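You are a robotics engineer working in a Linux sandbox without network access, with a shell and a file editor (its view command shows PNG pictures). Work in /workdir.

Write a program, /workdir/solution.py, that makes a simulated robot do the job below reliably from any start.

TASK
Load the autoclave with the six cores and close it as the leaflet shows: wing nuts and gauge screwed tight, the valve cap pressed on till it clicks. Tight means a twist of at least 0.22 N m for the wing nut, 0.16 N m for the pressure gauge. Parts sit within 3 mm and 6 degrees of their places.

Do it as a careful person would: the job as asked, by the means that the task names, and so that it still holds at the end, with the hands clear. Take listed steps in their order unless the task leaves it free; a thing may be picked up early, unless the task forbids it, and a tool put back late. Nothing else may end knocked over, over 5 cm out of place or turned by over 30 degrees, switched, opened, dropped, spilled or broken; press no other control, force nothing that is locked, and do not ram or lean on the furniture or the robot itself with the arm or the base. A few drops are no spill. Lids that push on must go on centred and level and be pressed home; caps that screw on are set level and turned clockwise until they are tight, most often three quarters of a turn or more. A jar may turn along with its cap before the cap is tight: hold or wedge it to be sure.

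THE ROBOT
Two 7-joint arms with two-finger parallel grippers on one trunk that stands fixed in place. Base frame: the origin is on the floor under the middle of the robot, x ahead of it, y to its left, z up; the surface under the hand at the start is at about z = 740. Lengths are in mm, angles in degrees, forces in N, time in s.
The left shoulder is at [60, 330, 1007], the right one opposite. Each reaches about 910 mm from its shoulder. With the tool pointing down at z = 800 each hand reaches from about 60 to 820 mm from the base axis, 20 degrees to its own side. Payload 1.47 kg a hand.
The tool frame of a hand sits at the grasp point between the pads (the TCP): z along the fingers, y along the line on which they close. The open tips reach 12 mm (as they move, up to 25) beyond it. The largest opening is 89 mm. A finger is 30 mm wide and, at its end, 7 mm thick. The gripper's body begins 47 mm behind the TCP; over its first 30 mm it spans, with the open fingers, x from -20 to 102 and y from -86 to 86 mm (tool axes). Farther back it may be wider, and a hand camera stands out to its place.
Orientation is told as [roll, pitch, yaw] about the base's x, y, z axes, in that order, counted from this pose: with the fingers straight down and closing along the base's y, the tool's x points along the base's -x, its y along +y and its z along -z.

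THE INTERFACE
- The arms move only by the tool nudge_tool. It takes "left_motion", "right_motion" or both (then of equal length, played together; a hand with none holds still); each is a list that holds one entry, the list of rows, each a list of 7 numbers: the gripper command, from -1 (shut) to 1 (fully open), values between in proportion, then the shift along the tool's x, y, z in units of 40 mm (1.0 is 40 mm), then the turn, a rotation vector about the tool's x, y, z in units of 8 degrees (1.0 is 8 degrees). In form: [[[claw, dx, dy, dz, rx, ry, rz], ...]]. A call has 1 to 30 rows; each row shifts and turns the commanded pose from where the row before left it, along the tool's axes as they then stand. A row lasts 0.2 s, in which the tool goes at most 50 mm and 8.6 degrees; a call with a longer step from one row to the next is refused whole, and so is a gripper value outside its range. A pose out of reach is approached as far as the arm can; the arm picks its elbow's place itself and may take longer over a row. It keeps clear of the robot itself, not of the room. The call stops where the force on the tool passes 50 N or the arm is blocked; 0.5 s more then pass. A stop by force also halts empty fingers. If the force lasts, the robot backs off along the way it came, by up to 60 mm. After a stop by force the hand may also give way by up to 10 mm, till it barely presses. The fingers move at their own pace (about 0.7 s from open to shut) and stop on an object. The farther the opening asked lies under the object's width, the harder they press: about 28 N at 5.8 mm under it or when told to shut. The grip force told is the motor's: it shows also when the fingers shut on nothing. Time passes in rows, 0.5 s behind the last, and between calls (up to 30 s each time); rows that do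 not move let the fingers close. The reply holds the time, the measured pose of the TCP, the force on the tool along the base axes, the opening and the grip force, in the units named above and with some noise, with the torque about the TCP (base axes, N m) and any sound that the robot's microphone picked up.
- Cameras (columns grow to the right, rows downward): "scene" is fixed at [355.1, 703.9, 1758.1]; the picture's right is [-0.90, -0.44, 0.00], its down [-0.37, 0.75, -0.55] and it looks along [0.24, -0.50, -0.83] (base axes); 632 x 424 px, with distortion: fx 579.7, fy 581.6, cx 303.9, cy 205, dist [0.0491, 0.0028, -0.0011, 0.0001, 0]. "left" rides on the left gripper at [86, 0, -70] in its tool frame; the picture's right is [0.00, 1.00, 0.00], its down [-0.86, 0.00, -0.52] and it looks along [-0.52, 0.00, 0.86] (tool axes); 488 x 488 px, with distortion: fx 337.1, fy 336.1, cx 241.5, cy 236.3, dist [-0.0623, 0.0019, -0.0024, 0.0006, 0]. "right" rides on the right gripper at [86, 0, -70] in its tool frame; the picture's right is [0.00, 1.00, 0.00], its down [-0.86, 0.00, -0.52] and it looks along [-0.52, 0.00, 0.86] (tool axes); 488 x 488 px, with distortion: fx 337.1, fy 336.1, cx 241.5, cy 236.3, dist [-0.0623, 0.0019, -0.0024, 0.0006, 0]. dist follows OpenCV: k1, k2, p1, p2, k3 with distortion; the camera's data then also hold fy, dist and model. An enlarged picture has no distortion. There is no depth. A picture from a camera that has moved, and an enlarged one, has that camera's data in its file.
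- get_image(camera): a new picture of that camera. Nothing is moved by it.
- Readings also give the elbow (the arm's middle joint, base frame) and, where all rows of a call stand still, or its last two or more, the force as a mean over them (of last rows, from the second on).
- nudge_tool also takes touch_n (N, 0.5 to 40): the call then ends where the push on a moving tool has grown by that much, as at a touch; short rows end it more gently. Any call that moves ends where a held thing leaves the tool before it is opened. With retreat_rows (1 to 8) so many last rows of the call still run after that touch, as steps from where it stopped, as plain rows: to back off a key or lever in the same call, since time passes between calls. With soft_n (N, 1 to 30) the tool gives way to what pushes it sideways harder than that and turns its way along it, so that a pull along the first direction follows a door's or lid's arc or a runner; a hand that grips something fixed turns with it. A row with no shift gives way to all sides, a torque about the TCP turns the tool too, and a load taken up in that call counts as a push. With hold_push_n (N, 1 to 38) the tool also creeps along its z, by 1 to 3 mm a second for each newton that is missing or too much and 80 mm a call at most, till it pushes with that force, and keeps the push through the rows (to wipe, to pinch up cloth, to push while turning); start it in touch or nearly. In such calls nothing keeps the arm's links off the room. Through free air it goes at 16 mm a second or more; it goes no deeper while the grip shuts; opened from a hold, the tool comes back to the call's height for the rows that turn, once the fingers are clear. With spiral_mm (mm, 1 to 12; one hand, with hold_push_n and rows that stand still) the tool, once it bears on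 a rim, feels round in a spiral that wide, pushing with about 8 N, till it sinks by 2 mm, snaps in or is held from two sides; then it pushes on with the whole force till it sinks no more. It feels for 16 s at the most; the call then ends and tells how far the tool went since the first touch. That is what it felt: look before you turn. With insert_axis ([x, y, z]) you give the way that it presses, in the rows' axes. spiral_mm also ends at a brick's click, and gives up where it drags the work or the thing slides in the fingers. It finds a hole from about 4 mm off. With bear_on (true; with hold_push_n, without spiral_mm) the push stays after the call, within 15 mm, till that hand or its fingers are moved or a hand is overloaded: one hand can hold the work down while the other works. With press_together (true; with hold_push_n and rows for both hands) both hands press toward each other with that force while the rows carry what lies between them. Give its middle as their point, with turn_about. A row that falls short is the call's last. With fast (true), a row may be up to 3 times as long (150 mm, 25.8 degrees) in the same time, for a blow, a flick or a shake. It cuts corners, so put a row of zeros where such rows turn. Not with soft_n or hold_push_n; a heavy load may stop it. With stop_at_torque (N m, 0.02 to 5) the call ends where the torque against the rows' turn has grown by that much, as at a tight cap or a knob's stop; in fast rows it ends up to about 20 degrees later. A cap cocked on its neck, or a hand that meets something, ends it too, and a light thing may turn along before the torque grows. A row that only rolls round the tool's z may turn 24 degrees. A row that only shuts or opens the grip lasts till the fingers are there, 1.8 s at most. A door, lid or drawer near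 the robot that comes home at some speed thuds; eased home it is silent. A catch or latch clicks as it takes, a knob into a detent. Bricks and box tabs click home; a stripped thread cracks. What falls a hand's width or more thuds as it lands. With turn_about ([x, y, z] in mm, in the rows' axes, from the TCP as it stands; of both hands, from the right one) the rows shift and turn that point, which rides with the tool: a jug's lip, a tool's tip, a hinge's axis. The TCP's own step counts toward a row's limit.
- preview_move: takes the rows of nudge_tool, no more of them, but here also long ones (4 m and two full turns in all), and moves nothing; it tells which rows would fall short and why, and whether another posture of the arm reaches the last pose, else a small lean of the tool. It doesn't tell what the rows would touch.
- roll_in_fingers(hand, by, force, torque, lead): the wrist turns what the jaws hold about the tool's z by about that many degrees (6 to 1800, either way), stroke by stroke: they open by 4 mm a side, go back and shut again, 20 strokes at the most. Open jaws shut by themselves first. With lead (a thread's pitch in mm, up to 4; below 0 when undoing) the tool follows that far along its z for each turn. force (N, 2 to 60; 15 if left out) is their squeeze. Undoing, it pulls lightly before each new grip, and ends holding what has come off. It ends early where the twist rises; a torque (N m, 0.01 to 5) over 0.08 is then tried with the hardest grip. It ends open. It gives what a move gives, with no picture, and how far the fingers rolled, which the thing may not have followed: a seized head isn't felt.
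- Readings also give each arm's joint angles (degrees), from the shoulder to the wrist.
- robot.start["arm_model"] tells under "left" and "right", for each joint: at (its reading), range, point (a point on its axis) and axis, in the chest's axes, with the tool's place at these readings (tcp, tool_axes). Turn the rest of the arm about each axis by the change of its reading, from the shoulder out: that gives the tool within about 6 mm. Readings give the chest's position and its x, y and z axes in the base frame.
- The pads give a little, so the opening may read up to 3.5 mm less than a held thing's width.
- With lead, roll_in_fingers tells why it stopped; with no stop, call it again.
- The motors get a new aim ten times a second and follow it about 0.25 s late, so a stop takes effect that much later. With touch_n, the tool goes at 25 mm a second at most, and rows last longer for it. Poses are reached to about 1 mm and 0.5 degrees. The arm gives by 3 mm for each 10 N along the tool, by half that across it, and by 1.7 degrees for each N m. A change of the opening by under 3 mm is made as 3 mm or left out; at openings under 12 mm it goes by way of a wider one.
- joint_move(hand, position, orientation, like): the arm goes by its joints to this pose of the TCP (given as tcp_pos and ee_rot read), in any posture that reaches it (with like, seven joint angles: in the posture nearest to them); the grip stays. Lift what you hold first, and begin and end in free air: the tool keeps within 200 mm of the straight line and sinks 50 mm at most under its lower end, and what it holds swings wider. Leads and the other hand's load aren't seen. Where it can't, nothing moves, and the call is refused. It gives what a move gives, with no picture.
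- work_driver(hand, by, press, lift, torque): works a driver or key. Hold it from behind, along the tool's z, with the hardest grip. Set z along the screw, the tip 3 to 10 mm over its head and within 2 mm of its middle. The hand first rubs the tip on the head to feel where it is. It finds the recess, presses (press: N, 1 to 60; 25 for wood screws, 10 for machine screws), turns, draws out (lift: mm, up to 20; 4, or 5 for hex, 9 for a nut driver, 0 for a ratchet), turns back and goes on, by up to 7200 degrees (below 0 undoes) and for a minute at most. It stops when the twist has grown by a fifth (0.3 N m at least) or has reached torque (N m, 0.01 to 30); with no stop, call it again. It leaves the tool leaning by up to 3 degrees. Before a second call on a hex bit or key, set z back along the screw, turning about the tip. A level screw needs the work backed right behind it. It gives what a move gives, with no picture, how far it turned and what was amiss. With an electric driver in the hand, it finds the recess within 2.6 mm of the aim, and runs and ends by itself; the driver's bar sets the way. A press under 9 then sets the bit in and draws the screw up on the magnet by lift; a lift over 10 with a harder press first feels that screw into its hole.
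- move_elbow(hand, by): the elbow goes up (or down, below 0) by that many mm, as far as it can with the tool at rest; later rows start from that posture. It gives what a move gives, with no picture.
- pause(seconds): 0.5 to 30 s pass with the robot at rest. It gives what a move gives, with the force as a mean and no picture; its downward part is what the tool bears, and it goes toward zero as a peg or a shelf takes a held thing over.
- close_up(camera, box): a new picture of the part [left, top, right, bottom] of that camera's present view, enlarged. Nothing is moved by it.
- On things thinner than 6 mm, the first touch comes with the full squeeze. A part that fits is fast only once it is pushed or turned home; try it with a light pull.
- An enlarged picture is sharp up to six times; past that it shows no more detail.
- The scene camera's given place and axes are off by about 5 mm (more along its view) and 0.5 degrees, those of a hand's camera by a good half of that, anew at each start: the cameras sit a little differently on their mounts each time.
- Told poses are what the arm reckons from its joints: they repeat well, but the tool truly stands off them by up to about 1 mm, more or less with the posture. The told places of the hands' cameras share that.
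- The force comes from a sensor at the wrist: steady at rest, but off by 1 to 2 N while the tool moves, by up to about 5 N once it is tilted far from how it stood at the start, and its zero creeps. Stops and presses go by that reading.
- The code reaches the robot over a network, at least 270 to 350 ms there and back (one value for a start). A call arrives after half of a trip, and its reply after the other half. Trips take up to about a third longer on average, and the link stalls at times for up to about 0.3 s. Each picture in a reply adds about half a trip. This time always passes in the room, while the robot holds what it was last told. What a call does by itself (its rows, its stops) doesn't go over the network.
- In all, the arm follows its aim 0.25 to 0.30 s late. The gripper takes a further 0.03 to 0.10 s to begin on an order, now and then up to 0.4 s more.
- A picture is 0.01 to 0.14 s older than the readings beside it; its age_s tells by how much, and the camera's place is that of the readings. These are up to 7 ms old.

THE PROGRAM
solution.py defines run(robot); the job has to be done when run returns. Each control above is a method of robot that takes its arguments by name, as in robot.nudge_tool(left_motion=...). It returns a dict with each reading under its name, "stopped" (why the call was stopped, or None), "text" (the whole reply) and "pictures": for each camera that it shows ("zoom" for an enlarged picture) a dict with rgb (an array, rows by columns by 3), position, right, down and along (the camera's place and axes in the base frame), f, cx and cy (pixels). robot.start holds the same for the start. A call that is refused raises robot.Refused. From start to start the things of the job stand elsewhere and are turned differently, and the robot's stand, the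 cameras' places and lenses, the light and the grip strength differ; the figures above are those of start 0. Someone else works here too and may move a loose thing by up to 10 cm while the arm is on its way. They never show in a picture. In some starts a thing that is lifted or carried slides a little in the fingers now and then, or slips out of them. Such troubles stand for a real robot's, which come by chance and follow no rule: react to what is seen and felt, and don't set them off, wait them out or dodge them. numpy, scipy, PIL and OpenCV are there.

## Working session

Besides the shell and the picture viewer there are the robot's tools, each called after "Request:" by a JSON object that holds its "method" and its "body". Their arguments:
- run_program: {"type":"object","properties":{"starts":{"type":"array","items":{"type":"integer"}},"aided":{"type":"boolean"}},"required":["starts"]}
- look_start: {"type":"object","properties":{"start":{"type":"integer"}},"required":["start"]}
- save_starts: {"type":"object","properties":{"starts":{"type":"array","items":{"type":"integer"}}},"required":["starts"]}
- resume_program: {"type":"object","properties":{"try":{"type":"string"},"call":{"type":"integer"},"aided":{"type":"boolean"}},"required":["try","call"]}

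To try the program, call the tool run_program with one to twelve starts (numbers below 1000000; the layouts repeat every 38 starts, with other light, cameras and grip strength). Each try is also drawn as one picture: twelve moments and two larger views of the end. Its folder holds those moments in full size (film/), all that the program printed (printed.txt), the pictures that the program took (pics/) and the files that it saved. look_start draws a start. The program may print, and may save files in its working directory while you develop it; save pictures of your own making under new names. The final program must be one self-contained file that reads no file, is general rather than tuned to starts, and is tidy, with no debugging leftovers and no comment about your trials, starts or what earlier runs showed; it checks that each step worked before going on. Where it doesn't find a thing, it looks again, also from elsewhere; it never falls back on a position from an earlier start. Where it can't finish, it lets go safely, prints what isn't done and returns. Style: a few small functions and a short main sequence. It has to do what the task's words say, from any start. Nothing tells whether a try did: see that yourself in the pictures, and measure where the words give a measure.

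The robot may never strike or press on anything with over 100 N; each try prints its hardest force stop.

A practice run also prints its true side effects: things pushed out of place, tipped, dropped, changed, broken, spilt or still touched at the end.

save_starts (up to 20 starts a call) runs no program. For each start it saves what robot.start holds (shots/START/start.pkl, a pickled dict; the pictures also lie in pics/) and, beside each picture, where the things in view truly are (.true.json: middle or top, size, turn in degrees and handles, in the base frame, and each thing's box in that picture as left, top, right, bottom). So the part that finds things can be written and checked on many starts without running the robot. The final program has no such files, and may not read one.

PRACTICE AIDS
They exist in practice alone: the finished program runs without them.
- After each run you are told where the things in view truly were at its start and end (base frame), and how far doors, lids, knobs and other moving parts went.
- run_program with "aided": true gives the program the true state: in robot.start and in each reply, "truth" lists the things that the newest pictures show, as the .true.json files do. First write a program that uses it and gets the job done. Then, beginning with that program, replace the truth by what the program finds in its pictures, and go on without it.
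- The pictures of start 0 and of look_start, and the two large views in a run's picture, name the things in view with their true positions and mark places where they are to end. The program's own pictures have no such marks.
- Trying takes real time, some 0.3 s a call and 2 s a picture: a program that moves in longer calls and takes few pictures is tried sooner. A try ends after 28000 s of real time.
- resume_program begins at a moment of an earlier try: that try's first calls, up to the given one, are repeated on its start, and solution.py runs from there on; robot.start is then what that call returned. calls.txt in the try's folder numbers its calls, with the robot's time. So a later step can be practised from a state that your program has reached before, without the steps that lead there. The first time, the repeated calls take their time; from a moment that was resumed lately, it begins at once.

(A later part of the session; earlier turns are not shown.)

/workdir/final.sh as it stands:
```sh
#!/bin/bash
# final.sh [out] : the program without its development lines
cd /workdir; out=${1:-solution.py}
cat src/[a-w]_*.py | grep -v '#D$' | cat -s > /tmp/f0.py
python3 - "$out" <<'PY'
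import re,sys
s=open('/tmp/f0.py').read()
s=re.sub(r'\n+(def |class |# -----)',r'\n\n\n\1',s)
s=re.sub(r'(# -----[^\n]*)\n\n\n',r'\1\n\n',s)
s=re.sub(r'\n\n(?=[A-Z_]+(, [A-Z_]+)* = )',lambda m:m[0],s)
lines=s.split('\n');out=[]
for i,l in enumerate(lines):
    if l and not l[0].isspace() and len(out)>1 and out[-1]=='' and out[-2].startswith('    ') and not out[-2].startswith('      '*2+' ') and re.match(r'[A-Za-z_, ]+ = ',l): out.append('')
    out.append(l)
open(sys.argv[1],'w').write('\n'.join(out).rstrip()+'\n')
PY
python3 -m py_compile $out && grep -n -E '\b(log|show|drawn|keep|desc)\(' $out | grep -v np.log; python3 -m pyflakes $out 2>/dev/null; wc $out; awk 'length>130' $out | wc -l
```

Request:
{"method": "run_program", "body": {"starts": [30,203,205,228,230,232,234,236,238,240,242,244]}}

```text
start 30: the program ran to its end; ended at 3162 s after 1455 calls; force stops 0; side effects: none; picture: runs/066_start30/film.png
truly, at the start (base frame, mm): lower carrier middle [446.0, 256.0, 779.0], turned -13.0 degrees; core shelf middle [355.0, 86.0, 754.0], turned 15.0 degrees; concrete core middle [347.0, -20.0, 752.0], turned -64.0 degrees; concrete core middle [412.0, 372.0, 752.0], turned -69.0 degrees; concrete core middle [649.0, 159.0, 752.0], turned -59.0 degrees; concrete core middle [417.0, 471.0, 752.0], turned -64.0 degrees; concrete core middle [341.0, 472.0, 752.0], turned 162.0 degrees; concrete core middle [463.0, 146.0, 752.0], turned -142.0 degrees; red seal middle [531.0, 412.0, 744.0], turned -5.0 degrees; autoclave lid middle [728.0, -144.0, 760.0], turned 112.0 degrees; thick washer middle [318.0, -192.0, 757.0], turned -90.0 degrees; thick washer middle [318.0, -242.0, 757.0], turned -90.0 degrees; thick washer middle [319.0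, -292.0, 757.0], turned -90.0 degrees; thick washer middle [319.0, -342.0, 757.0], turned -90.0 degrees; wing nut middle [570.0, -413.0, 748.0], turned -68.0 degrees; wing nut middle [455.0, -240.0, 748.0], turned 48.0 degrees
truly, at the end (base frame, mm): lower carrier middle [498.0, 9.0, 799.0], turned 30.0 degrees; core shelf middle [498.0, 9.0, 808.0], turned 149.0 degrees; concrete core middle [482.0, -15.0, 810.0], turned -179.0 degrees; concrete core middle [484.0, -16.0, 776.0], turned 70.0 degrees; concrete core middle [527.0, 8.0, 810.0], turned -89.0 degrees; concrete core middle [484.0, 34.0, 810.0], turned -28.0 degrees; concrete core middle [526.0, 9.0, 776.0], turned -122.0 degrees; concrete core middle [485.0, 34.0, 776.0], turned 49.0 degrees; red seal middle [498.0, 8.0, 844.0], turned 60.0 degrees; autoclave lid middle [497.0, 10.0, 868.0], turned -90.0 degrees; thick washer middle [450.0, 56.0, 856.0], turned -143.0 degrees; thick washer middle [544.0, -37.0, 856.0], turned 173.0 degrees; thick washer middle [544.0, 57.0, 856.0], turned -57.0 degrees; thick washer middle [452.0, -37.0, 856.0], turned 145.0 degrees; wing nut middle [451.0, -37.0, 870.0], turned 68.0 degrees; wing nut middle [545.0, 57.0, 870.0], turned 15.0 degrees
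The wing nut is tight at 0.41 N m.
The wing nut is tight at 0.59 N m.
The wing nut is tight at 0.41 N m.
The wing nut is tight at 0.48 N m.
The gauge is tight at 0.57 N m.
The autoclave is loaded and closed.

start 203: the program ran to its end; ended at 3258 s after 1531 calls; force stops 0; side effects: none; picture: runs/066_start203/film.png
truly, at the start (base frame, mm): lower carrier middle [420.0, -36.0, 779.0], turned 26.0 degrees; core shelf middle [608.0, 176.0, 754.0], turned 98.0 degrees; concrete core middle [506.0, 245.0, 752.0], turned -43.0 degrees; concrete core middle [521.0, 322.0, 752.0], turned 34.0 degrees; concrete core middle [599.0, 328.0, 752.0], turned -81.0 degrees; concrete core middle [496.0, 184.0, 752.0], turned 92.0 degrees; concrete core middle [454.0, 286.0, 752.0], turned 10.0 degrees; concrete core middle [455.0, 111.0, 752.0], turned 42.0 degrees; red seal middle [748.0, 207.0, 744.0], turned -10.0 degrees; autoclave lid middle [755.0, -247.0, 760.0], turned 2.0 degrees; thick washer middle [460.0, -219.0, 757.0], turned -85.0 degrees; thick washer middle [465.0, -269.0, 757.0], turned -85.0 degrees; thick washer middle [469.0, -319.0, 757.0], turned -85.0 degrees; thick washer middle [474.0, -368.0, 757.0], turned -85.0 degrees; wing nut middle [537.0, -166.0, 748.0], turned 53.0 degrees; wing nut middle [526.0, -434.0, 748.0], turned -176.0 degrees
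truly, at the end (base frame, mm): lower carrier middle [598.0, -39.0, 799.0], turned 30.0 degrees; core shelf middle [599.0, -39.0, 808.0], turned 148.0 degrees; concrete core middle [626.0, -40.0, 810.0], turned -60.0 degrees; concrete core middle [583.0, -64.0, 810.0], turned 71.0 degrees; concrete core middle [583.0, -63.0, 776.0], turned 57.0 degrees; concrete core middle [626.0, -39.0, 776.0], turned 59.0 degrees; concrete core middle [585.0, -14.0, 810.0], turned -74.0 degrees; concrete core middle [584.0, -15.0, 776.0], turned 54.0 degrees; red seal middle [598.0, -39.0, 844.0], turned 51.0 degrees; autoclave lid middle [599.0, -40.0, 868.0], turned -90.0 degrees; thick washer middle [551.0, 7.0, 856.0], turned -17.0 degrees; thick washer middle [644.0, 7.0, 856.0], turned -13.0 degrees; thick washer middle [551.0, -86.0, 856.0], turned -2.0 degrees; thick washer middle [645.0, -87.0, 856.0], turned -21.0 degrees; wing nut middle [645.0, 7.0, 870.0], turned 133.0 degrees; wing nut middle [551.0, -87.0, 870.0], turned 176.0 degrees
The wing nut is tight at 0.40 N m.
The wing nut is tight at 0.43 N m.
The wing nut is tight at 0.41 N m.
The wing nut is tight at 0.42 N m.
The gauge is tight at 0.59 N m.
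The autoclave is loaded and closed.

start 205: the program ran to its end; ended at 3089 s after 1428 calls; force stops 0; side effects: none; picture: runs/066_start205/film.png
truly, at the start (base frame, mm): lower carrier middle [704.0, 220.0, 779.0], turned -173.0 degrees; core shelf middle [517.0, 212.0, 754.0], turned -72.0 degrees; concrete core middle [654.0, 521.0, 752.0], turned -19.0 degrees; concrete core middle [465.0, 318.0, 752.0], turned -76.0 degrees; concrete core middle [583.0, 454.0, 752.0], turned -153.0 degrees; concrete core middle [540.0, 310.0, 752.0], turned -114.0 degrees; concrete core middle [501.0, 78.0, 752.0], turned 159.0 degrees; concrete core middle [527.0, 377.0, 752.0], turned 177.0 degrees; red seal middle [800.0, 386.0, 744.0], turned -83.0 degrees; autoclave lid middle [767.0, -170.0, 760.0], turned -54.0 degrees; thick washer middle [492.0, -104.0, 757.0], turned -85.0 degrees; thick washer middle [496.0, -154.0, 757.0], turned -85.0 degrees; thick washer middle [501.0, -203.0, 757.0], turned -85.0 degrees; thick washer middle [505.0, -253.0, 757.0], turned -85.0 degrees; wing nut middle [429.0, -167.0, 748.0], turned 179.0 degrees; wing nut middle [430.0, -6.0, 748.0], turned 14.0 degrees
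truly, at the end (base frame, mm): lower carrier middle [648.0, 61.0, 799.0], turned -90.0 degrees; core shelf middle [649.0, 60.0, 808.0], turned 149.0 degrees; concrete core middle [634.0, 84.0, 776.0], turned 60.0 degrees; concrete core middle [635.0, 85.0, 810.0], turned -36.0 degrees; concrete core middle [634.0, 38.0, 776.0], turned -17.0 degrees; concrete core middle [633.0, 36.0, 810.0], turned -96.0 degrees; concrete core middle [677.0, 61.0, 776.0], turned 123.0 degrees; concrete core middle [676.0, 60.0, 810.0], turned 140.0 degrees; red seal middle [648.0, 61.0, 844.0], turned -65.0 degrees; autoclave lid middle [648.0, 60.0, 868.0], turned -90.0 degrees; thick washer middle [601.0, 106.0, 856.0], turned 137.0 degrees; thick washer middle [694.0, 107.0, 856.0], turned 67.0 degrees; thick washer middle [601.0, 12.0, 856.0], turned 128.0 degrees; thick washer middle [695.0, 14.0, 856.0], turned -126.0 degrees; wing nut middle [695.0, 107.0, 869.0], turned 22.0 degrees; wing nut middle [695.0, 13.0, 869.0], turned 50.0 degrees
The wing nut is tight at 0.44 N m.
The wing nut is tight at 0.48 N m.
The wing nut is tight at 0.43 N m.
The wing nut is tight at 0.40 N m.
The gauge is tight at 0.48 N m.
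The autoclave is loaded and closed.

start 228: the program ran to its end; ended at 3140 s after 1457 calls; force stops 0; side effects: none; picture: runs/066_start228/film.png
truly, at the start (base frame, mm): lower carrier middle [702.0, 234.0, 779.0], turned 91.0 degrees; core shelf middle [563.0, 230.0, 754.0], turned -80.0 degrees; concrete core middle [428.0, 194.0, 752.0], turned -5.0 degrees; concrete core middle [394.0, 127.0, 752.0], turned 60.0 degrees; concrete core middle [764.0, 63.0, 752.0], turned -125.0 degrees; concrete core middle [496.0, 324.0, 752.0], turned 135.0 degrees; concrete core middle [356.0, 270.0, 752.0], turned 90.0 degrees; concrete core middle [487.0, 398.0, 752.0], turned -171.0 degrees; red seal middle [672.0, 415.0, 744.0], turned -92.0 degrees; autoclave lid middle [734.0, -139.0, 760.0], turned 88.0 degrees; thick washer middle [435.0, -113.0, 757.0], turned -98.0 degrees; thick washer middle [428.0, -163.0, 757.0], turned -98.0 degrees; thick washer middle [421.0, -212.0, 757.0], turned -98.0 degrees; thick washer middle [413.0, -262.0, 757.0], turned -98.0 degrees; wing nut middle [382.0, 57.0, 748.0], turned 174.0 degrees; wing nut middle [426.0, -48.0, 748.0], turned 67.0 degrees
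truly, at the end (base frame, mm): lower carrier middle [547.0, 59.0, 799.0], turned -90.0 degrees; core shelf middle [548.0, 59.0, 808.0], turned -89.0 degrees; concrete core middle [575.0, 58.0, 776.0], turned 146.0 degrees; concrete core middle [534.0, 35.0, 776.0], turned 97.0 degrees; concrete core middle [532.0, 84.0, 810.0], turned 16.0 degrees; concrete core middle [575.0, 60.0, 810.0], turned 35.0 degrees; concrete core middle [534.0, 35.0, 810.0], turned 124.0 degrees; concrete core middle [534.0, 84.0, 776.0], turned 91.0 degrees; red seal middle [548.0, 60.0, 844.0], turned -31.0 degrees; autoclave lid middle [548.0, 60.0, 868.0], turned -90.0 degrees; thick washer middle [501.0, 12.0, 856.0], turned 98.0 degrees; thick washer middle [594.0, 107.0, 856.0], turned 125.0 degrees; thick washer middle [595.0, 14.0, 856.0], turned 58.0 degrees; thick washer middle [501.0, 106.0, 856.0], turned 18.0 degrees; wing nut middle [501.0, 13.0, 870.0], turned 16.0 degrees; wing nut middle [595.0, 13.0, 869.0], turned 172.0 degrees
The wing nut is tight at 0.40 N m.
The wing nut is tight at 0.66 N m.
The wing nut is tight at 0.40 N m.
The wing nut is tight at 0.40 N m.
The gauge is tight at 0.52 N m.
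The autoclave is loaded and closed.

start 230: the program ran to its end; ended at 3142 s after 1474 calls; force stops 0; side effects: none; picture: runs/066_start230/film.png
truly, at the start (base frame, mm): lower carrier middle [596.0, 151.0, 779.0], turned -146.0 degrees; core shelf middle [356.0, 168.0, 754.0], turned 64.0 degrees; concrete core middle [463.0, 391.0, 752.0], turned 59.0 degrees; concrete core middle [473.0, 214.0, 752.0], turned 146.0 degrees; concrete core middle [383.0, -19.0, 752.0], turned 167.0 degrees; concrete core middle [378.0, 406.0, 752.0], turned 138.0 degrees; concrete core middle [444.0, 499.0, 752.0], turned 161.0 degrees; concrete core middle [387.0, 340.0, 752.0], turned 52.0 degrees; red seal middle [588.0, 337.0, 744.0], turned 45.0 degrees; autoclave lid middle [720.0, -217.0, 760.0], turned -86.0 degrees; thick washer middle [349.0, -211.0, 757.0], turned -88.0 degrees; thick washer middle [351.0, -261.0, 757.0], turned -88.0 degrees; thick washer middle [352.0, -311.0, 757.0], turned -88.0 degrees; thick washer middle [354.0, -361.0, 757.0], turned -88.0 degrees; wing nut middle [464.0, -118.0, 748.0], turned 138.0 degrees; wing nut middle [560.0, -250.0, 748.0], turned -58.0 degrees
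truly, at the end (base frame, mm): lower carrier middle [497.0, 9.0, 799.0], turned -90.0 degrees; core shelf middle [497.0, 9.0, 808.0], turned 30.0 degrees; concrete core middle [525.0, 8.0, 776.0], turned -54.0 degrees; concrete core middle [484.0, -15.0, 810.0], turned -12.0 degrees; concrete core middle [482.0, 34.0, 810.0], turned -71.0 degrees; concrete core middle [526.0, 9.0, 810.0], turned 18.0 degrees; concrete core middle [484.0, -15.0, 776.0], turned -172.0 degrees; red seal middle [498.0, 10.0, 844.0], turned -88.0 degrees; autoclave lid middle [497.0, 10.0, 868.0], turned -90.0 degrees; thick washer middle [545.0, 57.0, 856.0], turned 161.0 degrees; thick washer middle [452.0, 57.0, 856.0], turned 2.0 degrees; thick washer middle [451.0, -37.0, 856.0], turned 84.0 degrees; thick washer middle [545.0, -37.0, 856.0], turned 176.0 degrees; wing nut middle [451.0, 57.0, 870.0], turned 87.0 degrees; wing nut middle [451.0, -37.0, 870.0], turned -150.0 degrees; wing nut middle [545.0, -37.0, 870.0], turned 31.0 degrees
The wing nut is tight at 0.40 N m.
The wing nut is tight at 0.41 N m.
The wing nut is tight at 0.44 N m.
The wing nut is tight at 0.42 N m.
The gauge is tight at 0.55 N m.
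The autoclave is loaded and closed.

start 232: the program ran to its end; ended at 3101 s after 1423 calls; force stops 0; side effects: none; picture: runs/066_start232/film.png
truly, at the start (base frame, mm): lower carrier middle [734.0, 130.0, 779.0], turned 94.0 degrees; core shelf middle [437.0, -22.0, 754.0], turned -176.0 degrees; concrete core middle [631.0, 469.0, 752.0], turned 84.0 degrees; concrete core middle [517.0, 169.0, 752.0], turned -22.0 degrees; concrete core middle [570.0, 371.0, 752.0], turned -156.0 degrees; concrete core middle [461.0, 332.0, 752.0], turned -83.0 degrees; concrete core middle [398.0, 169.0, 752.0], turned -60.0 degrees; concrete core middle [733.0, 215.0, 752.0], turned -30.0 degrees; red seal middle [713.0, 323.0, 744.0], turned -100.0 degrees; autoclave lid middle [668.0, -238.0, 760.0], turned -86.0 degrees; thick washer middle [434.0, -145.0, 757.0], turned -92.0 degrees; thick washer middle [432.0, -195.0, 757.0], turned -92.0 degrees; thick washer middle [430.0, -245.0, 757.0], turned -92.0 degrees; thick washer middle [428.0, -295.0, 757.0], turned -92.0 degrees; wing nut middle [625.0, -113.0, 748.0], turned 47.0 degrees; wing nut middle [501.0, -375.0, 748.0], turned 128.0 degrees
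truly, at the end (base frame, mm): lower carrier middle [598.0, 10.0, 799.0], turned 30.0 degrees; core shelf middle [598.0, 10.0, 808.0], turned 30.0 degrees; concrete core middle [584.0, 35.0, 810.0], turned 2.0 degrees; concrete core middle [585.0, 34.0, 776.0], turned 56.0 degrees; concrete core middle [627.0, 9.0, 776.0], turned 103.0 degrees; concrete core middle [583.0, -14.0, 810.0], turned -16.0 degrees; concrete core middle [626.0, 11.0, 810.0], turned -98.0 degrees; concrete core middle [584.0, -14.0, 776.0], turned -176.0 degrees; red seal middle [597.0, 9.0, 844.0], turned -150.0 degrees; autoclave lid middle [598.0, 10.0, 868.0], turned -90.0 degrees; thick washer middle [551.0, -38.0, 856.0], turned 119.0 degrees; thick washer middle [644.0, 57.0, 856.0], turned -40.0 degrees; thick washer middle [551.0, 56.0, 856.0], turned 90.0 degrees; thick washer middle [645.0, -37.0, 856.0], turned -138.0 degrees; wing nut middle [551.0, 57.0, 870.0], turned -166.0 degrees; wing nut middle [645.0, 57.0, 870.0], turned 31.0 degrees
The wing nut is tight at 0.43 N m.
The wing nut is tight at 0.40 N m.
The wing nut is tight at 0.40 N m.
The wing nut is tight at 0.40 N m.
The gauge is tight at 0.53 N m.
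The autoclave is loaded and closed.

start 234: the program ran to its end; ended at 2966 s after 1422 calls; force stops 0; side effects: none; picture: runs/066_start234/film.png
truly, at the start (base frame, mm): lower carrier middle [652.0, 170.0, 779.0], turned 163.0 degrees; core shelf middle [451.0, 35.0, 754.0], turned -55.0 degrees; concrete core middle [484.0, 147.0, 752.0], turned 72.0 degrees; concrete core middle [536.0, 251.0, 752.0], turned -20.0 degrees; concrete core middle [425.0, 175.0, 752.0], turned -101.0 degrees; concrete core middle [800.0, 79.0, 752.0], turned 149.0 degrees; concrete core middle [777.0, 16.0, 752.0], turned 67.0 degrees; concrete core middle [438.0, 278.0, 752.0], turned 142.0 degrees; red seal middle [677.0, 333.0, 744.0], turned 151.0 degrees; autoclave lid middle [721.0, -256.0, 760.0], turned 16.0 degrees; thick washer middle [450.0, -198.0, 757.0], turned -76.0 degrees; thick washer middle [462.0, -247.0, 757.0], turned -76.0 degrees; thick washer middle [474.0, -295.0, 757.0], turned -76.0 degrees; thick washer middle [486.0, -344.0, 757.0], turned -76.0 degrees; wing nut middle [404.0, -224.0, 748.0], turned 84.0 degrees; wing nut middle [394.0, -416.0, 748.0], turned -58.0 degrees
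truly, at the end (base frame, mm): lower carrier middle [598.0, -40.0, 799.0], turned 150.0 degrees; core shelf middle [598.0, -41.0, 808.0], turned 150.0 degrees; concrete core middle [627.0, -40.0, 776.0], turned 37.0 degrees; concrete core middle [626.0, -41.0, 810.0], turned -57.0 degrees; concrete core middle [584.0, -15.0, 776.0], turned -18.0 degrees; concrete core middle [583.0, -65.0, 776.0], turned 174.0 degrees; concrete core middle [585.0, -65.0, 810.0], turned -22.0 degrees; concrete core middle [585.0, -17.0, 810.0], turned -20.0 degrees; red seal middle [598.0, -40.0, 844.0], turned 10.0 degrees; autoclave lid middle [597.0, -40.0, 868.0], turned -90.0 degrees; thick washer middle [550.0, 6.0, 856.0], turned -146.0 degrees; thick washer middle [644.0, -87.0, 856.0], turned -110.0 degrees; thick washer middle [644.0, 7.0, 856.0], turned -72.0 degrees; thick washer middle [552.0, -88.0, 856.0], turned -123.0 degrees; wing nut middle [645.0, 7.0, 870.0], turned 38.0 degrees; wing nut middle [551.0, 7.0, 870.0], turned 70.0 degrees
The wing nut is tight at 0.40 N m.
The wing nut is tight at 0.61 N m.
The wing nut is tight at 0.40 N m.
The wing nut is tight at 0.51 N m.
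The gauge is tight at 0.57 N m.
The autoclave is loaded and closed.

start 236: the program ran to its end; ended at 3114 s after 1383 calls; force stops 0; side effects: none; picture: runs/066_start236/film.png
truly, at the start (base frame, mm): lower carrier middle [585.0, 128.0, 779.0], turned 3.0 degrees; core shelf middle [386.0, 127.0, 754.0], turned 115.0 degrees; concrete core middle [347.0, 234.0, 752.0], turned 177.0 degrees; concrete core middle [472.0, 251.0, 752.0], turned -65.0 degrees; concrete core middle [401.0, 302.0, 752.0], turned -17.0 degrees; concrete core middle [413.0, 386.0, 752.0], turned -114.0 degrees; concrete core middle [687.0, 124.0, 752.0], turned 30.0 degrees; concrete core middle [335.0, 314.0, 752.0], turned -166.0 degrees; red seal middle [649.0, 373.0, 744.0], turned -89.0 degrees; autoclave lid middle [525.0, -246.0, 760.0], turned -175.0 degrees; thick washer middle [337.0, -191.0, 757.0], turned -94.0 degrees; thick washer middle [333.0, -241.0, 757.0], turned -94.0 degrees; thick washer middle [329.0, -291.0, 757.0], turned -94.0 degrees; thick washer middle [326.0, -341.0, 757.0], turned -94.0 degrees; wing nut middle [392.0, -27.0, 748.0], turned -8.0 degrees; wing nut middle [685.0, -232.0, 748.0], turned 52.0 degrees
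truly, at the end (base frame, mm): lower carrier middle [497.0, -40.0, 799.0], turned 30.0 degrees; core shelf middle [498.0, -41.0, 808.0], turned -90.0 degrees; concrete core middle [525.0, -41.0, 810.0], turned 89.0 degrees; concrete core middle [483.0, -66.0, 810.0], turned 147.0 degrees; concrete core middle [484.0, -16.0, 810.0], turned -176.0 degrees; concrete core middle [526.0, -39.0, 776.0], turned -14.0 degrees; concrete core middle [483.0, -16.0, 776.0], turned -148.0 degrees; concrete core middle [484.0, -64.0, 776.0], turned -167.0 degrees; red seal middle [499.0, -41.0, 844.0], turned -39.0 degrees; autoclave lid middle [498.0, -41.0, 868.0], turned -90.0 degrees; thick washer middle [545.0, -87.0, 856.0], turned -171.0 degrees; thick washer middle [452.0, -87.0, 856.0], turned 29.0 degrees; thick washer middle [545.0, 7.0, 856.0], turned -107.0 degrees; thick washer middle [451.0, 6.0, 856.0], turned 15.0 degrees; wing nut middle [451.0, -87.0, 870.0], turned -92.0 degrees; wing nut middle [545.0, 7.0, 870.0], turned -25.0 degrees
The wing nut is tight at 0.43 N m.
The wing nut is tight at 0.41 N m.
The wing nut is tight at 0.42 N m.
The wing nut is tight at 0.41 N m.
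The gauge is tight at 0.50 N m.
The autoclave is loaded and closed.

start 238: the program ran to its end; ended at 3159 s after 1544 calls; force stops 0; side effects: none; picture: runs/066_start238/film.png
truly, at the start (base frame, mm): lower carrier middle [617.0, 144.0, 779.0], turned -80.0 degrees; core shelf middle [391.0, 71.0, 754.0], turned 27.0 degrees; concrete core middle [715.0, 109.0, 752.0], turned -154.0 degrees; concrete core middle [334.0, 321.0, 752.0], turned -122.0 degrees; concrete core middle [615.0, 280.0, 752.0], turned 122.0 degrees; concrete core middle [681.0, 288.0, 752.0], turned -122.0 degrees; concrete core middle [721.0, 182.0, 752.0], turned -179.0 degrees; concrete core middle [496.0, 319.0, 752.0], turned -82.0 degrees; red seal middle [398.0, 216.0, 744.0], turned -81.0 degrees; autoclave lid middle [583.0, -249.0, 760.0], turned 179.0 degrees; thick washer middle [369.0, -249.0, 757.0], turned -69.0 degrees; thick washer middle [386.0, -296.0, 757.0], turned -69.0 degrees; thick washer middle [404.0, -343.0, 757.0], turned -69.0 degrees; thick washer middle [421.0, -390.0, 757.0], turned -69.0 degrees; wing nut middle [416.0, -463.0, 748.0], turned 164.0 degrees; wing nut middle [489.0, -413.0, 748.0], turned -84.0 degrees
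truly, at the end (base frame, mm): lower carrier middle [549.0, -42.0, 799.0], turned 30.0 degrees; core shelf middle [549.0, -42.0, 808.0], turned -93.0 degrees; concrete core middle [534.0, -18.0, 776.0], turned 28.0 degrees; concrete core middle [535.0, -66.0, 776.0], turned -123.0 degrees; concrete core middle [578.0, -43.0, 810.0], turned 92.0 degrees; concrete core middle [535.0, -16.0, 810.0], turned 139.0 degrees; concrete core middle [577.0, -43.0, 776.0], turned 140.0 degrees; concrete core middle [534.0, -65.0, 810.0], turned 117.0 degrees; red seal middle [547.0, -41.0, 844.0], turned 154.0 degrees; autoclave lid middle [547.0, -40.0, 868.0], turned -90.0 degrees; thick washer middle [502.0, -87.0, 856.0], turned 115.0 degrees; thick washer middle [595.0, -87.0, 856.0], turned -144.0 degrees; thick washer middle [501.0, 6.0, 856.0], turned -9.0 degrees; thick washer middle [594.0, 7.0, 856.0], turned -105.0 degrees; wing nut middle [501.0, 7.0, 869.0], turned 81.0 degrees; wing nut middle [595.0, 7.0, 869.0], turned -63.0 degrees
The wing nut is tight at 0.40 N m.
The wing nut is tight at 0.49 N m.
The wing nut is tight at 0.44 N m.
The wing nut is tight at 0.50 N m.
The gauge is tight at 0.50 N m.
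The autoclave is loaded and closed.

start 240: the program ran to its end; ended at 3476 s after 1665 calls; force stops 0; side effects: none; picture: runs/066_start240/film.png
truly, at the start (base frame, mm): lower carrier middle [656.0, 174.0, 779.0], turned -7.0 degrees; core shelf middle [477.0, 250.0, 754.0], turned 116.0 degrees; concrete core middle [500.0, 381.0, 752.0], turned 27.0 degrees; concrete core middle [485.0, 145.0, 752.0], turned -154.0 degrees; concrete core middle [414.0, 94.0, 752.0], turned -132.0 degrees; concrete core middle [429.0, 422.0, 752.0], turned -124.0 degrees; concrete core middle [735.0, 18.0, 752.0], turned -101.0 degrees; concrete core middle [367.0, 286.0, 752.0], turned -55.0 degrees; red seal middle [647.0, 376.0, 744.0], turned 95.0 degrees; autoclave lid middle [713.0, -170.0, 760.0], turned 69.0 degrees; thick washer middle [375.0, -143.0, 757.0], turned -98.0 degrees; thick washer middle [368.0, -193.0, 757.0], turned -98.0 degrees; thick washer middle [361.0, -242.0, 757.0], turned -98.0 degrees; thick washer middle [354.0, -292.0, 757.0], turned -98.0 degrees; wing nut middle [655.0, 63.0, 748.0], turned 30.0 degrees; wing nut middle [582.0, -177.0, 748.0], turned 77.0 degrees
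truly, at the end (base frame, mm): lower carrier middle [548.0, 9.0, 799.0], turned 31.0 degrees; core shelf middle [549.0, 9.0, 808.0], turned -90.0 degrees; concrete core middle [577.0, 9.0, 810.0], turned -12.0 degrees; concrete core middle [535.0, -16.0, 776.0], turned -125.0 degrees; concrete core middle [534.0, 34.0, 776.0], turned -122.0 degrees; concrete core middle [577.0, 9.0, 776.0], turned 128.0 degrees; concrete core middle [535.0, -16.0, 810.0], turned -149.0 degrees; concrete core middle [534.0, 34.0, 810.0], turned 24.0 degrees; red seal middle [547.0, 9.0, 844.0], turned 138.0 degrees; autoclave lid middle [548.0, 10.0, 868.0], turned -90.0 degrees; thick washer middle [594.0, 57.0, 856.0], turned -139.0 degrees; thick washer middle [500.0, 56.0, 856.0], turned 147.0 degrees; thick washer middle [595.0, -37.0, 856.0], turned 120.0 degrees; thick washer middle [502.0, -37.0, 856.0], turned 61.0 degrees; wing nut middle [501.0, -37.0, 870.0], turned -113.0 degrees; wing nut middle [595.0, 57.0, 870.0], turned -139.0 degrees
The wing nut is tight at 0.41 N m.
The wing nut is tight at 0.54 N m.
The wing nut is tight at 0.42 N m.
The wing nut is tight at 0.41 N m.
The gauge is tight at 0.50 N m.
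The autoclave is loaded and closed.

start 242: the program ran to its end; ended at 2968 s after 1371 calls; force stops 0; side effects: none; picture: runs/066_start242/film.png
truly, at the start (base frame, mm): lower carrier middle [697.0, 87.0, 779.0], turned 179.0 degrees; core shelf middle [517.0, 230.0, 754.0], turned 115.0 degrees; concrete core middle [473.0, 128.0, 752.0], turned 179.0 degrees; concrete core middle [484.0, 40.0, 752.0], turned -148.0 degrees; concrete core middle [601.0, 60.0, 752.0], turned -142.0 degrees; concrete core middle [421.0, 106.0, 752.0], turned 61.0 degrees; concrete core middle [439.0, -26.0, 752.0], turned -81.0 degrees; concrete core middle [734.0, 379.0, 752.0], turned 167.0 degrees; red seal middle [676.0, 237.0, 744.0], turned -167.0 degrees; autoclave lid middle [796.0, -282.0, 760.0], turned -101.0 degrees; thick washer middle [480.0, -312.0, 757.0], turned -99.0 degrees; thick washer middle [472.0, -361.0, 757.0], turned -99.0 degrees; thick washer middle [465.0, -411.0, 757.0], turned -99.0 degrees; thick washer middle [457.0, -460.0, 757.0], turned -99.0 degrees; wing nut middle [377.0, -180.0, 748.0], turned 7.0 degrees; wing nut middle [427.0, -406.0, 748.0], turned -70.0 degrees
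truly, at the end (base frame, mm): lower carrier middle [598.0, -91.0, 799.0], turned 30.0 degrees; core shelf middle [599.0, -91.0, 808.0], turned 29.0 degrees; concrete core middle [583.0, -68.0, 776.0], turned -101.0 degrees; concrete core middle [584.0, -66.0, 810.0], turned 129.0 degrees; concrete core middle [626.0, -90.0, 776.0], turned -69.0 degrees; concrete core middle [584.0, -114.0, 776.0], turned 98.0 degrees; concrete core middle [627.0, -92.0, 810.0], turned -105.0 degrees; red seal middle [598.0, -90.0, 844.0], turned 4.0 degrees; autoclave lid middle [598.0, -90.0, 868.0], turned -90.0 degrees; thick washer middle [645.0, -136.0, 856.0], turned 166.0 degrees; thick washer middle [551.0, -44.0, 856.0], turned 45.0 degrees; thick washer middle [644.0, -43.0, 856.0], turned 26.0 degrees; thick washer middle [552.0, -138.0, 856.0], turned -74.0 degrees; wing nut middle [551.0, -43.0, 869.0], turned -76.0 degrees; wing nut middle [645.0, -137.0, 869.0], turned 57.0 degrees; wing nut middle [645.0, -43.0, 869.0], turned -138.0 degrees
The wing nut is tight at 0.40 N m.
The wing nut is tight at 0.63 N m.
The wing nut is tight at 0.40 N m.
The wing nut is tight at 0.41 N m.
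The gauge is tight at 0.49 N m.
The autoclave is loaded and closed.

start 244: the program ran to its end; ended at 3010 s after 1355 calls; force stops 0; side effects: none; picture: runs/066_start244/film.png
truly, at the start (base frame, mm): lower carrier middle [787.0, 174.0, 779.0], turned -9.0 degrees; core shelf middle [575.0, 271.0, 754.0], turned 69.0 degrees; concrete core middle [545.0, 370.0, 752.0], turned 4.0 degrees; concrete core middle [612.0, 492.0, 752.0], turned 2.0 degrees; concrete core middle [450.0, 72.0, 752.0], turned -106.0 degrees; concrete core middle [485.0, 169.0, 752.0], turned -44.0 degrees; concrete core middle [740.0, 282.0, 752.0], turned 123.0 degrees; concrete core middle [611.0, 420.0, 752.0], turned -165.0 degrees; red seal middle [761.0, 433.0, 744.0], turned -76.0 degrees; autoclave lid middle [766.0, -105.0, 760.0], turned 26.0 degrees; thick washer middle [578.0, -72.0, 757.0], turned -100.0 degrees; thick washer middle [570.0, -121.0, 757.0], turned -100.0 degrees; thick washer middle [561.0, -170.0, 757.0], turned -100.0 degrees; thick washer middle [553.0, -220.0, 757.0], turned -100.0 degrees; wing nut middle [592.0, -308.0, 748.0], turned 93.0 degrees; wing nut middle [453.0, -336.0, 748.0], turned -98.0 degrees
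truly, at the end (base frame, mm): lower carrier middle [648.0, 60.0, 799.0], turned 30.0 degrees; core shelf middle [649.0, 59.0, 808.0], turned -90.0 degrees; concrete core middle [635.0, 36.0, 810.0], turned -160.0 degrees; concrete core middle [676.0, 60.0, 776.0], turned -102.0 degrees; concrete core middle [635.0, 35.0, 776.0], turned -72.0 degrees; concrete core middle [634.0, 83.0, 776.0], turned -140.0 degrees; concrete core middle [675.0, 59.0, 810.0], turned 94.0 degrees; concrete core middle [634.0, 84.0, 810.0], turned 17.0 degrees; red seal middle [647.0, 59.0, 844.0], turned -82.0 degrees; autoclave lid middle [648.0, 60.0, 868.0], turned -90.0 degrees; thick washer middle [695.0, 14.0, 856.0], turned -117.0 degrees; thick washer middle [601.0, 13.0, 856.0], turned 78.0 degrees; thick washer middle [601.0, 106.0, 856.0], turned -137.0 degrees; thick washer middle [695.0, 107.0, 856.0], turned -134.0 degrees; wing nut middle [695.0, 13.0, 870.0], turned 159.0 degrees; wing nut middle [601.0, 13.0, 870.0], turned -55.0 degrees
The wing nut is tight at 0.40 N m.
The wing nut is tight at 0.42 N m.
The wing nut is tight at 0.40 N m.
The wing nut is tight at 0.43 N m.
The gauge is tight at 0.50 N m.
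The autoclave is loaded and closed.
```

```bash
cd /workdir; ./final.sh; cmp solution.py final_a.py && echo same; ls | head -100; wc solution.py
```

```text
 1569 10613 81877 solution.py
0
same
__pycache__
ck.sh
core.py
d1.py
d2.py
d3.py
dv.py
dvo.py
e1.py
e2.py
e3.py
e4.py
e5.py
e6.py
e7.py
ed.py
final.sh
final_a.py
lg.sh
m1.py
m10.py
m11.py
m12.py
m2.py
m3.py
m4.py
m5.py
m6.py
m7.py
m8.py
m9.py
mk.sh
mont.py
off.py
pics
runs
rv.py
rz.py
sh.sh
shots
solution.py
src
src_bak5
src_ctx14
src_final_a
src_run033
src_run038
src_run041
src_run047
src_run050
src_run059
src_run060
src_run064
st.py
start0
sv.py
t1.py
t10.py
t11.py
t12.py
t13.py
t14.py
t15.py
t16.py
t17.py
t18.py
t19.py
t2.py
t20.py
t21.py
t22.py
t23.py
t24.py
t25.py
t26.py
t27.py
t28.py
t29.py
t3.py
t30.py
t31.py
t32.py
t33.py
t34.py
t35.py
t36.py
t37.py
t38.py
t39.py
t4.py
t40.py
t41.py
t42.py
t43.py
t44.py
t45.py
t46.py
t5.py
t6.py
 1569 10613 81877 solution.py
```

```bash
cd /workdir; cat tr.sh; ls -d tries/066* 2>/dev/null | head -20; ./tr.sh 066_start230 130 | grep -v "UNWIND\|ELBOW\|relay" | head -120
```

```text
#!/bin/bash
# tr.sh run : only the unusual things of a run
echo "== $1"; grep -E "TROUBLE|LOST|!!|BLOCKED|drag |relay|refused|UNWIND|coaxed|check |set: |nothing" /workdir/runs/$1/log.txt | sed -E -e 's/ part \[.*//' -e 's/ seat \[[^]]*\]//' -e 's/ tool \[.*//' -e 's/sl([0-9.]+)@-?[0-9]+/sl\1/' -e 's/(UNWIND).*/\1/' -e 's/err \[.*T \[[^]]*\]//' -e 's/relay \[([0-9.-]+) ([0-9.-]+) [0-9.]+ (sl[0-9]+).*/relay \1 \2 \3/' -e 's/!! stopped in row.*//' -e 's/ hx[-0-9.]+//' | awk '{ if ($2=="set:") {n++; g=g" "$6; next} if (n>1) printf "  tries:%s\n",g; n=0; g=""; if ($2=="check" && $NF>=0.66) next; if (NF>1) {$1=$1; print substr($0,1,'${2:-150}')} }'
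== 066_start230
169 BLOCKED [-30.3 13.3 19.6 125.5 -6.5 47.2 2.1] left [505.7 419.4 825.6 sl174.9] clock: 301.1 stopped in row 5 (left hand): the 
170 TROUBLE the hand's move was cut short
181 check core [-14.6 22.7 -84.3 sl0.1] 0.52
  tries: 0.3 -0.6
  tries: 0.2 0.4
953 refused [330.0 -480.0 1020.0 sl180.0] [-109.2 37.8 112.3 143.4 -38.9 15.3 -2.3] it found no way there; nothing moved
955 refused [330.0 -480.0 1020.0 sl180.0] [-116.1 31.5 122.7 124.5 -28. 72. 2.7] it found no way there; nothing moved
957 refused [330.0 -480.0 1020.0 sl180.0] [-111.8 18.2 114.3 114.6 -20. 94.6 2.8] it found no way there; nothing moved
959 refused [330.0 -480.0 1020.0 sl180.0] [-112.1 9.9 109.2 112.8 -18.1 102.5 5.6] it found no way there; nothing moved
961 refused [330.0 -480.0 1020.0 sl180.0] [-113.7 10.3 108.8 113.9 -20.4 105.7 13.1] it found no way there; nothing moved
963 refused [330.0 -480.0 1020.0 sl180.0] [-116.4 10.4 109.8 115. -21.3 107.8 17.5] it found no way there; nothing moved
965 refused [330.0 -480.0 1020.0 sl180.0] [-116.8 10.8 109.2 115.7 -21.9 109.7 20.8] it found no way there; nothing moved
967 refused [330.0 -480.0 1020.0 sl180.0] [-116.9 10.9 108.4 116.2 -21.9 111. 23.1] it found no way there; nothing moved
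969 refused [330.0 -480.0 1020.0 sl180.0] [-117.3 11.6 108.4 116.7 -22.1 112.1 25.5] it found no way there; nothing moved
971 refused [330.0 -480.0 1020.0 sl180.0] [-117.5 12. 108.2 117.1 -21.9 112.8 27.2] it found no way there; nothing moved
1053 TROUBLE the wing nut did not come up
1065 check wing nut [49.8 -42.2 24.5 sl0.2] 0.28
  tries: 0.5 0.2
  tries: 0.3 -0.9
1469 !! heard: snap
```

```bash
cd /workdir; for r in $(ls runs | grep '^066'); do ./tr.sh $r 110 | grep -v "UNWIND\|ELBOW\|relay\|refused\|tries:\|heard: snap"; done
```

```text
== 066_start203
315 TROUBLE the jaws have missed the core
326 check core [28.4 -0.4 -52.6 sl0.0] 0.48
890 inspect wing nut [ 538.97 -166.65 748. ] nothing
1235 inspect gauge [409.46 350.05 775.5 ] nothing
1238 inspect gauge [647.44 30.55 775.5 ] nothing
1248 inspect gauge [569.65 81.54 775.5 ] nothing
1253 inspect gauge [686.35 -79.62 740. ] nothing
1361 !! heard: thud
1361 BLOCKED [ 28.8 18.1 -18.2 93.4 27.5 67.8 90.1] right [606.1 -126.8 990.6 sl159.9] clock: 2921.3 heard: th
1362 TROUBLE the hand's move was cut short
1373 check valve cap [-0.1 -35.4 24.1 sl0.0] 0.29
1396 inspect valve cap [406.65 373.54 753. ] nothing
== 066_start205
351 TROUBLE the jaws have missed the core
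362 check core [-13.3 24.7 -51.5 sl0.0] 0.5
652 check washer [-47.5 -47.0 14.8 sl0.4] 0.6
== 066_start228
1293 inspect gauge [ 313.79 -577.53 775.5 ] nothing
== 066_start230
169 BLOCKED [-30.3 13.3 19.6 125.5 -6.5 47.2 2.1] left [505.7 419.4 825.6 sl174.9] clock: 301.1 stopped in row
170 TROUBLE the hand's move was cut short
181 check core [-14.6 22.7 -84.3 sl0.1] 0.52
1053 TROUBLE the wing nut did not come up
1065 check wing nut [49.8 -42.2 24.5 sl0.2] 0.28
== 066_start232
439 TROUBLE the seal did not come up
450 check seal [1.2 2.8 -6.0 sl6.3] 0.37
1001 check wing nut [46.4 -46.6 26.6 sl0.9] 0.63
1215 inspect gauge [ 410.77 -340.63 775.5 ] nothing
== 066_start234
1202 inspect gauge [672. 13.28 775.5 ] nothing
== 066_start236
962 inspect wing nut [391.16 -28.04 747.23] nothing
== 066_start238
907 inspect wing nut [ 488.16 -413.56 748. ] nothing
== 066_start240
139 TROUBLE the core has left the hand
246 coaxed left [535.9 -15.1 814.4 sl171.2] clock: 444.2
251 coaxed left [537.0 -14.7 814.1 sl170.9] clock: 454.1
256 coaxed left [537.5 -15.5 814.2 sl171.3] clock: 464.0
360 BLOCKED [ -0.1 19.8 15.1 114.6 -6.7 45.8 34. ] left [569.1 200.9 839.3 sl179.4] clock: 659.3 stopped in ro
361 TROUBLE the hand's move was cut short
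372 check core [28.6 -0.8 -52.6 sl0.0] 0.49
546 TROUBLE something is in the way of the lid
559 check lid [-1.3 -1.4 -4.3 sl7.0] 0.45
989 TROUBLE something is in the way of the wing nut
1004 check wing nut [-49.2 -45.0 29.4 sl0.2] 0.25
1151 inspect wing nut [654.05 62.45 748. ] nothing
== 066_start242
1219 inspect gauge [ 427.43 -129.81 775.5 ] nothing
1222 inspect gauge [ 358.1 -404.08 775.5 ] nothing
== 066_start244
348 BLOCKED [ 31.8 31.9 -28.5 106.5 11.5 38.4 37.9] left [646.2 288.2 816.2 sl169.9] clock: 660.5 stopped in r
349 TROUBLE the hand's move was cut short
360 check core [-14.4 23.8 -50.6 sl0.0] 0.47
635 check washer [-47.1 -46.8 14.4 sl0.2] 0.57
904 inspect wing nut [ 821.85 -230.92 748. ] nothing
1047 check wing nut [46.5 -46.8 26.5 sl0.4] 0.61
== 066_start30
864 inspect wing nut [ 399.81 -196.26 748. ] nothing
1255 TROUBLE the jaws have missed the gauge
1266 check gauge [0.8 1.0 48.0 sl0.1] 0.13
```

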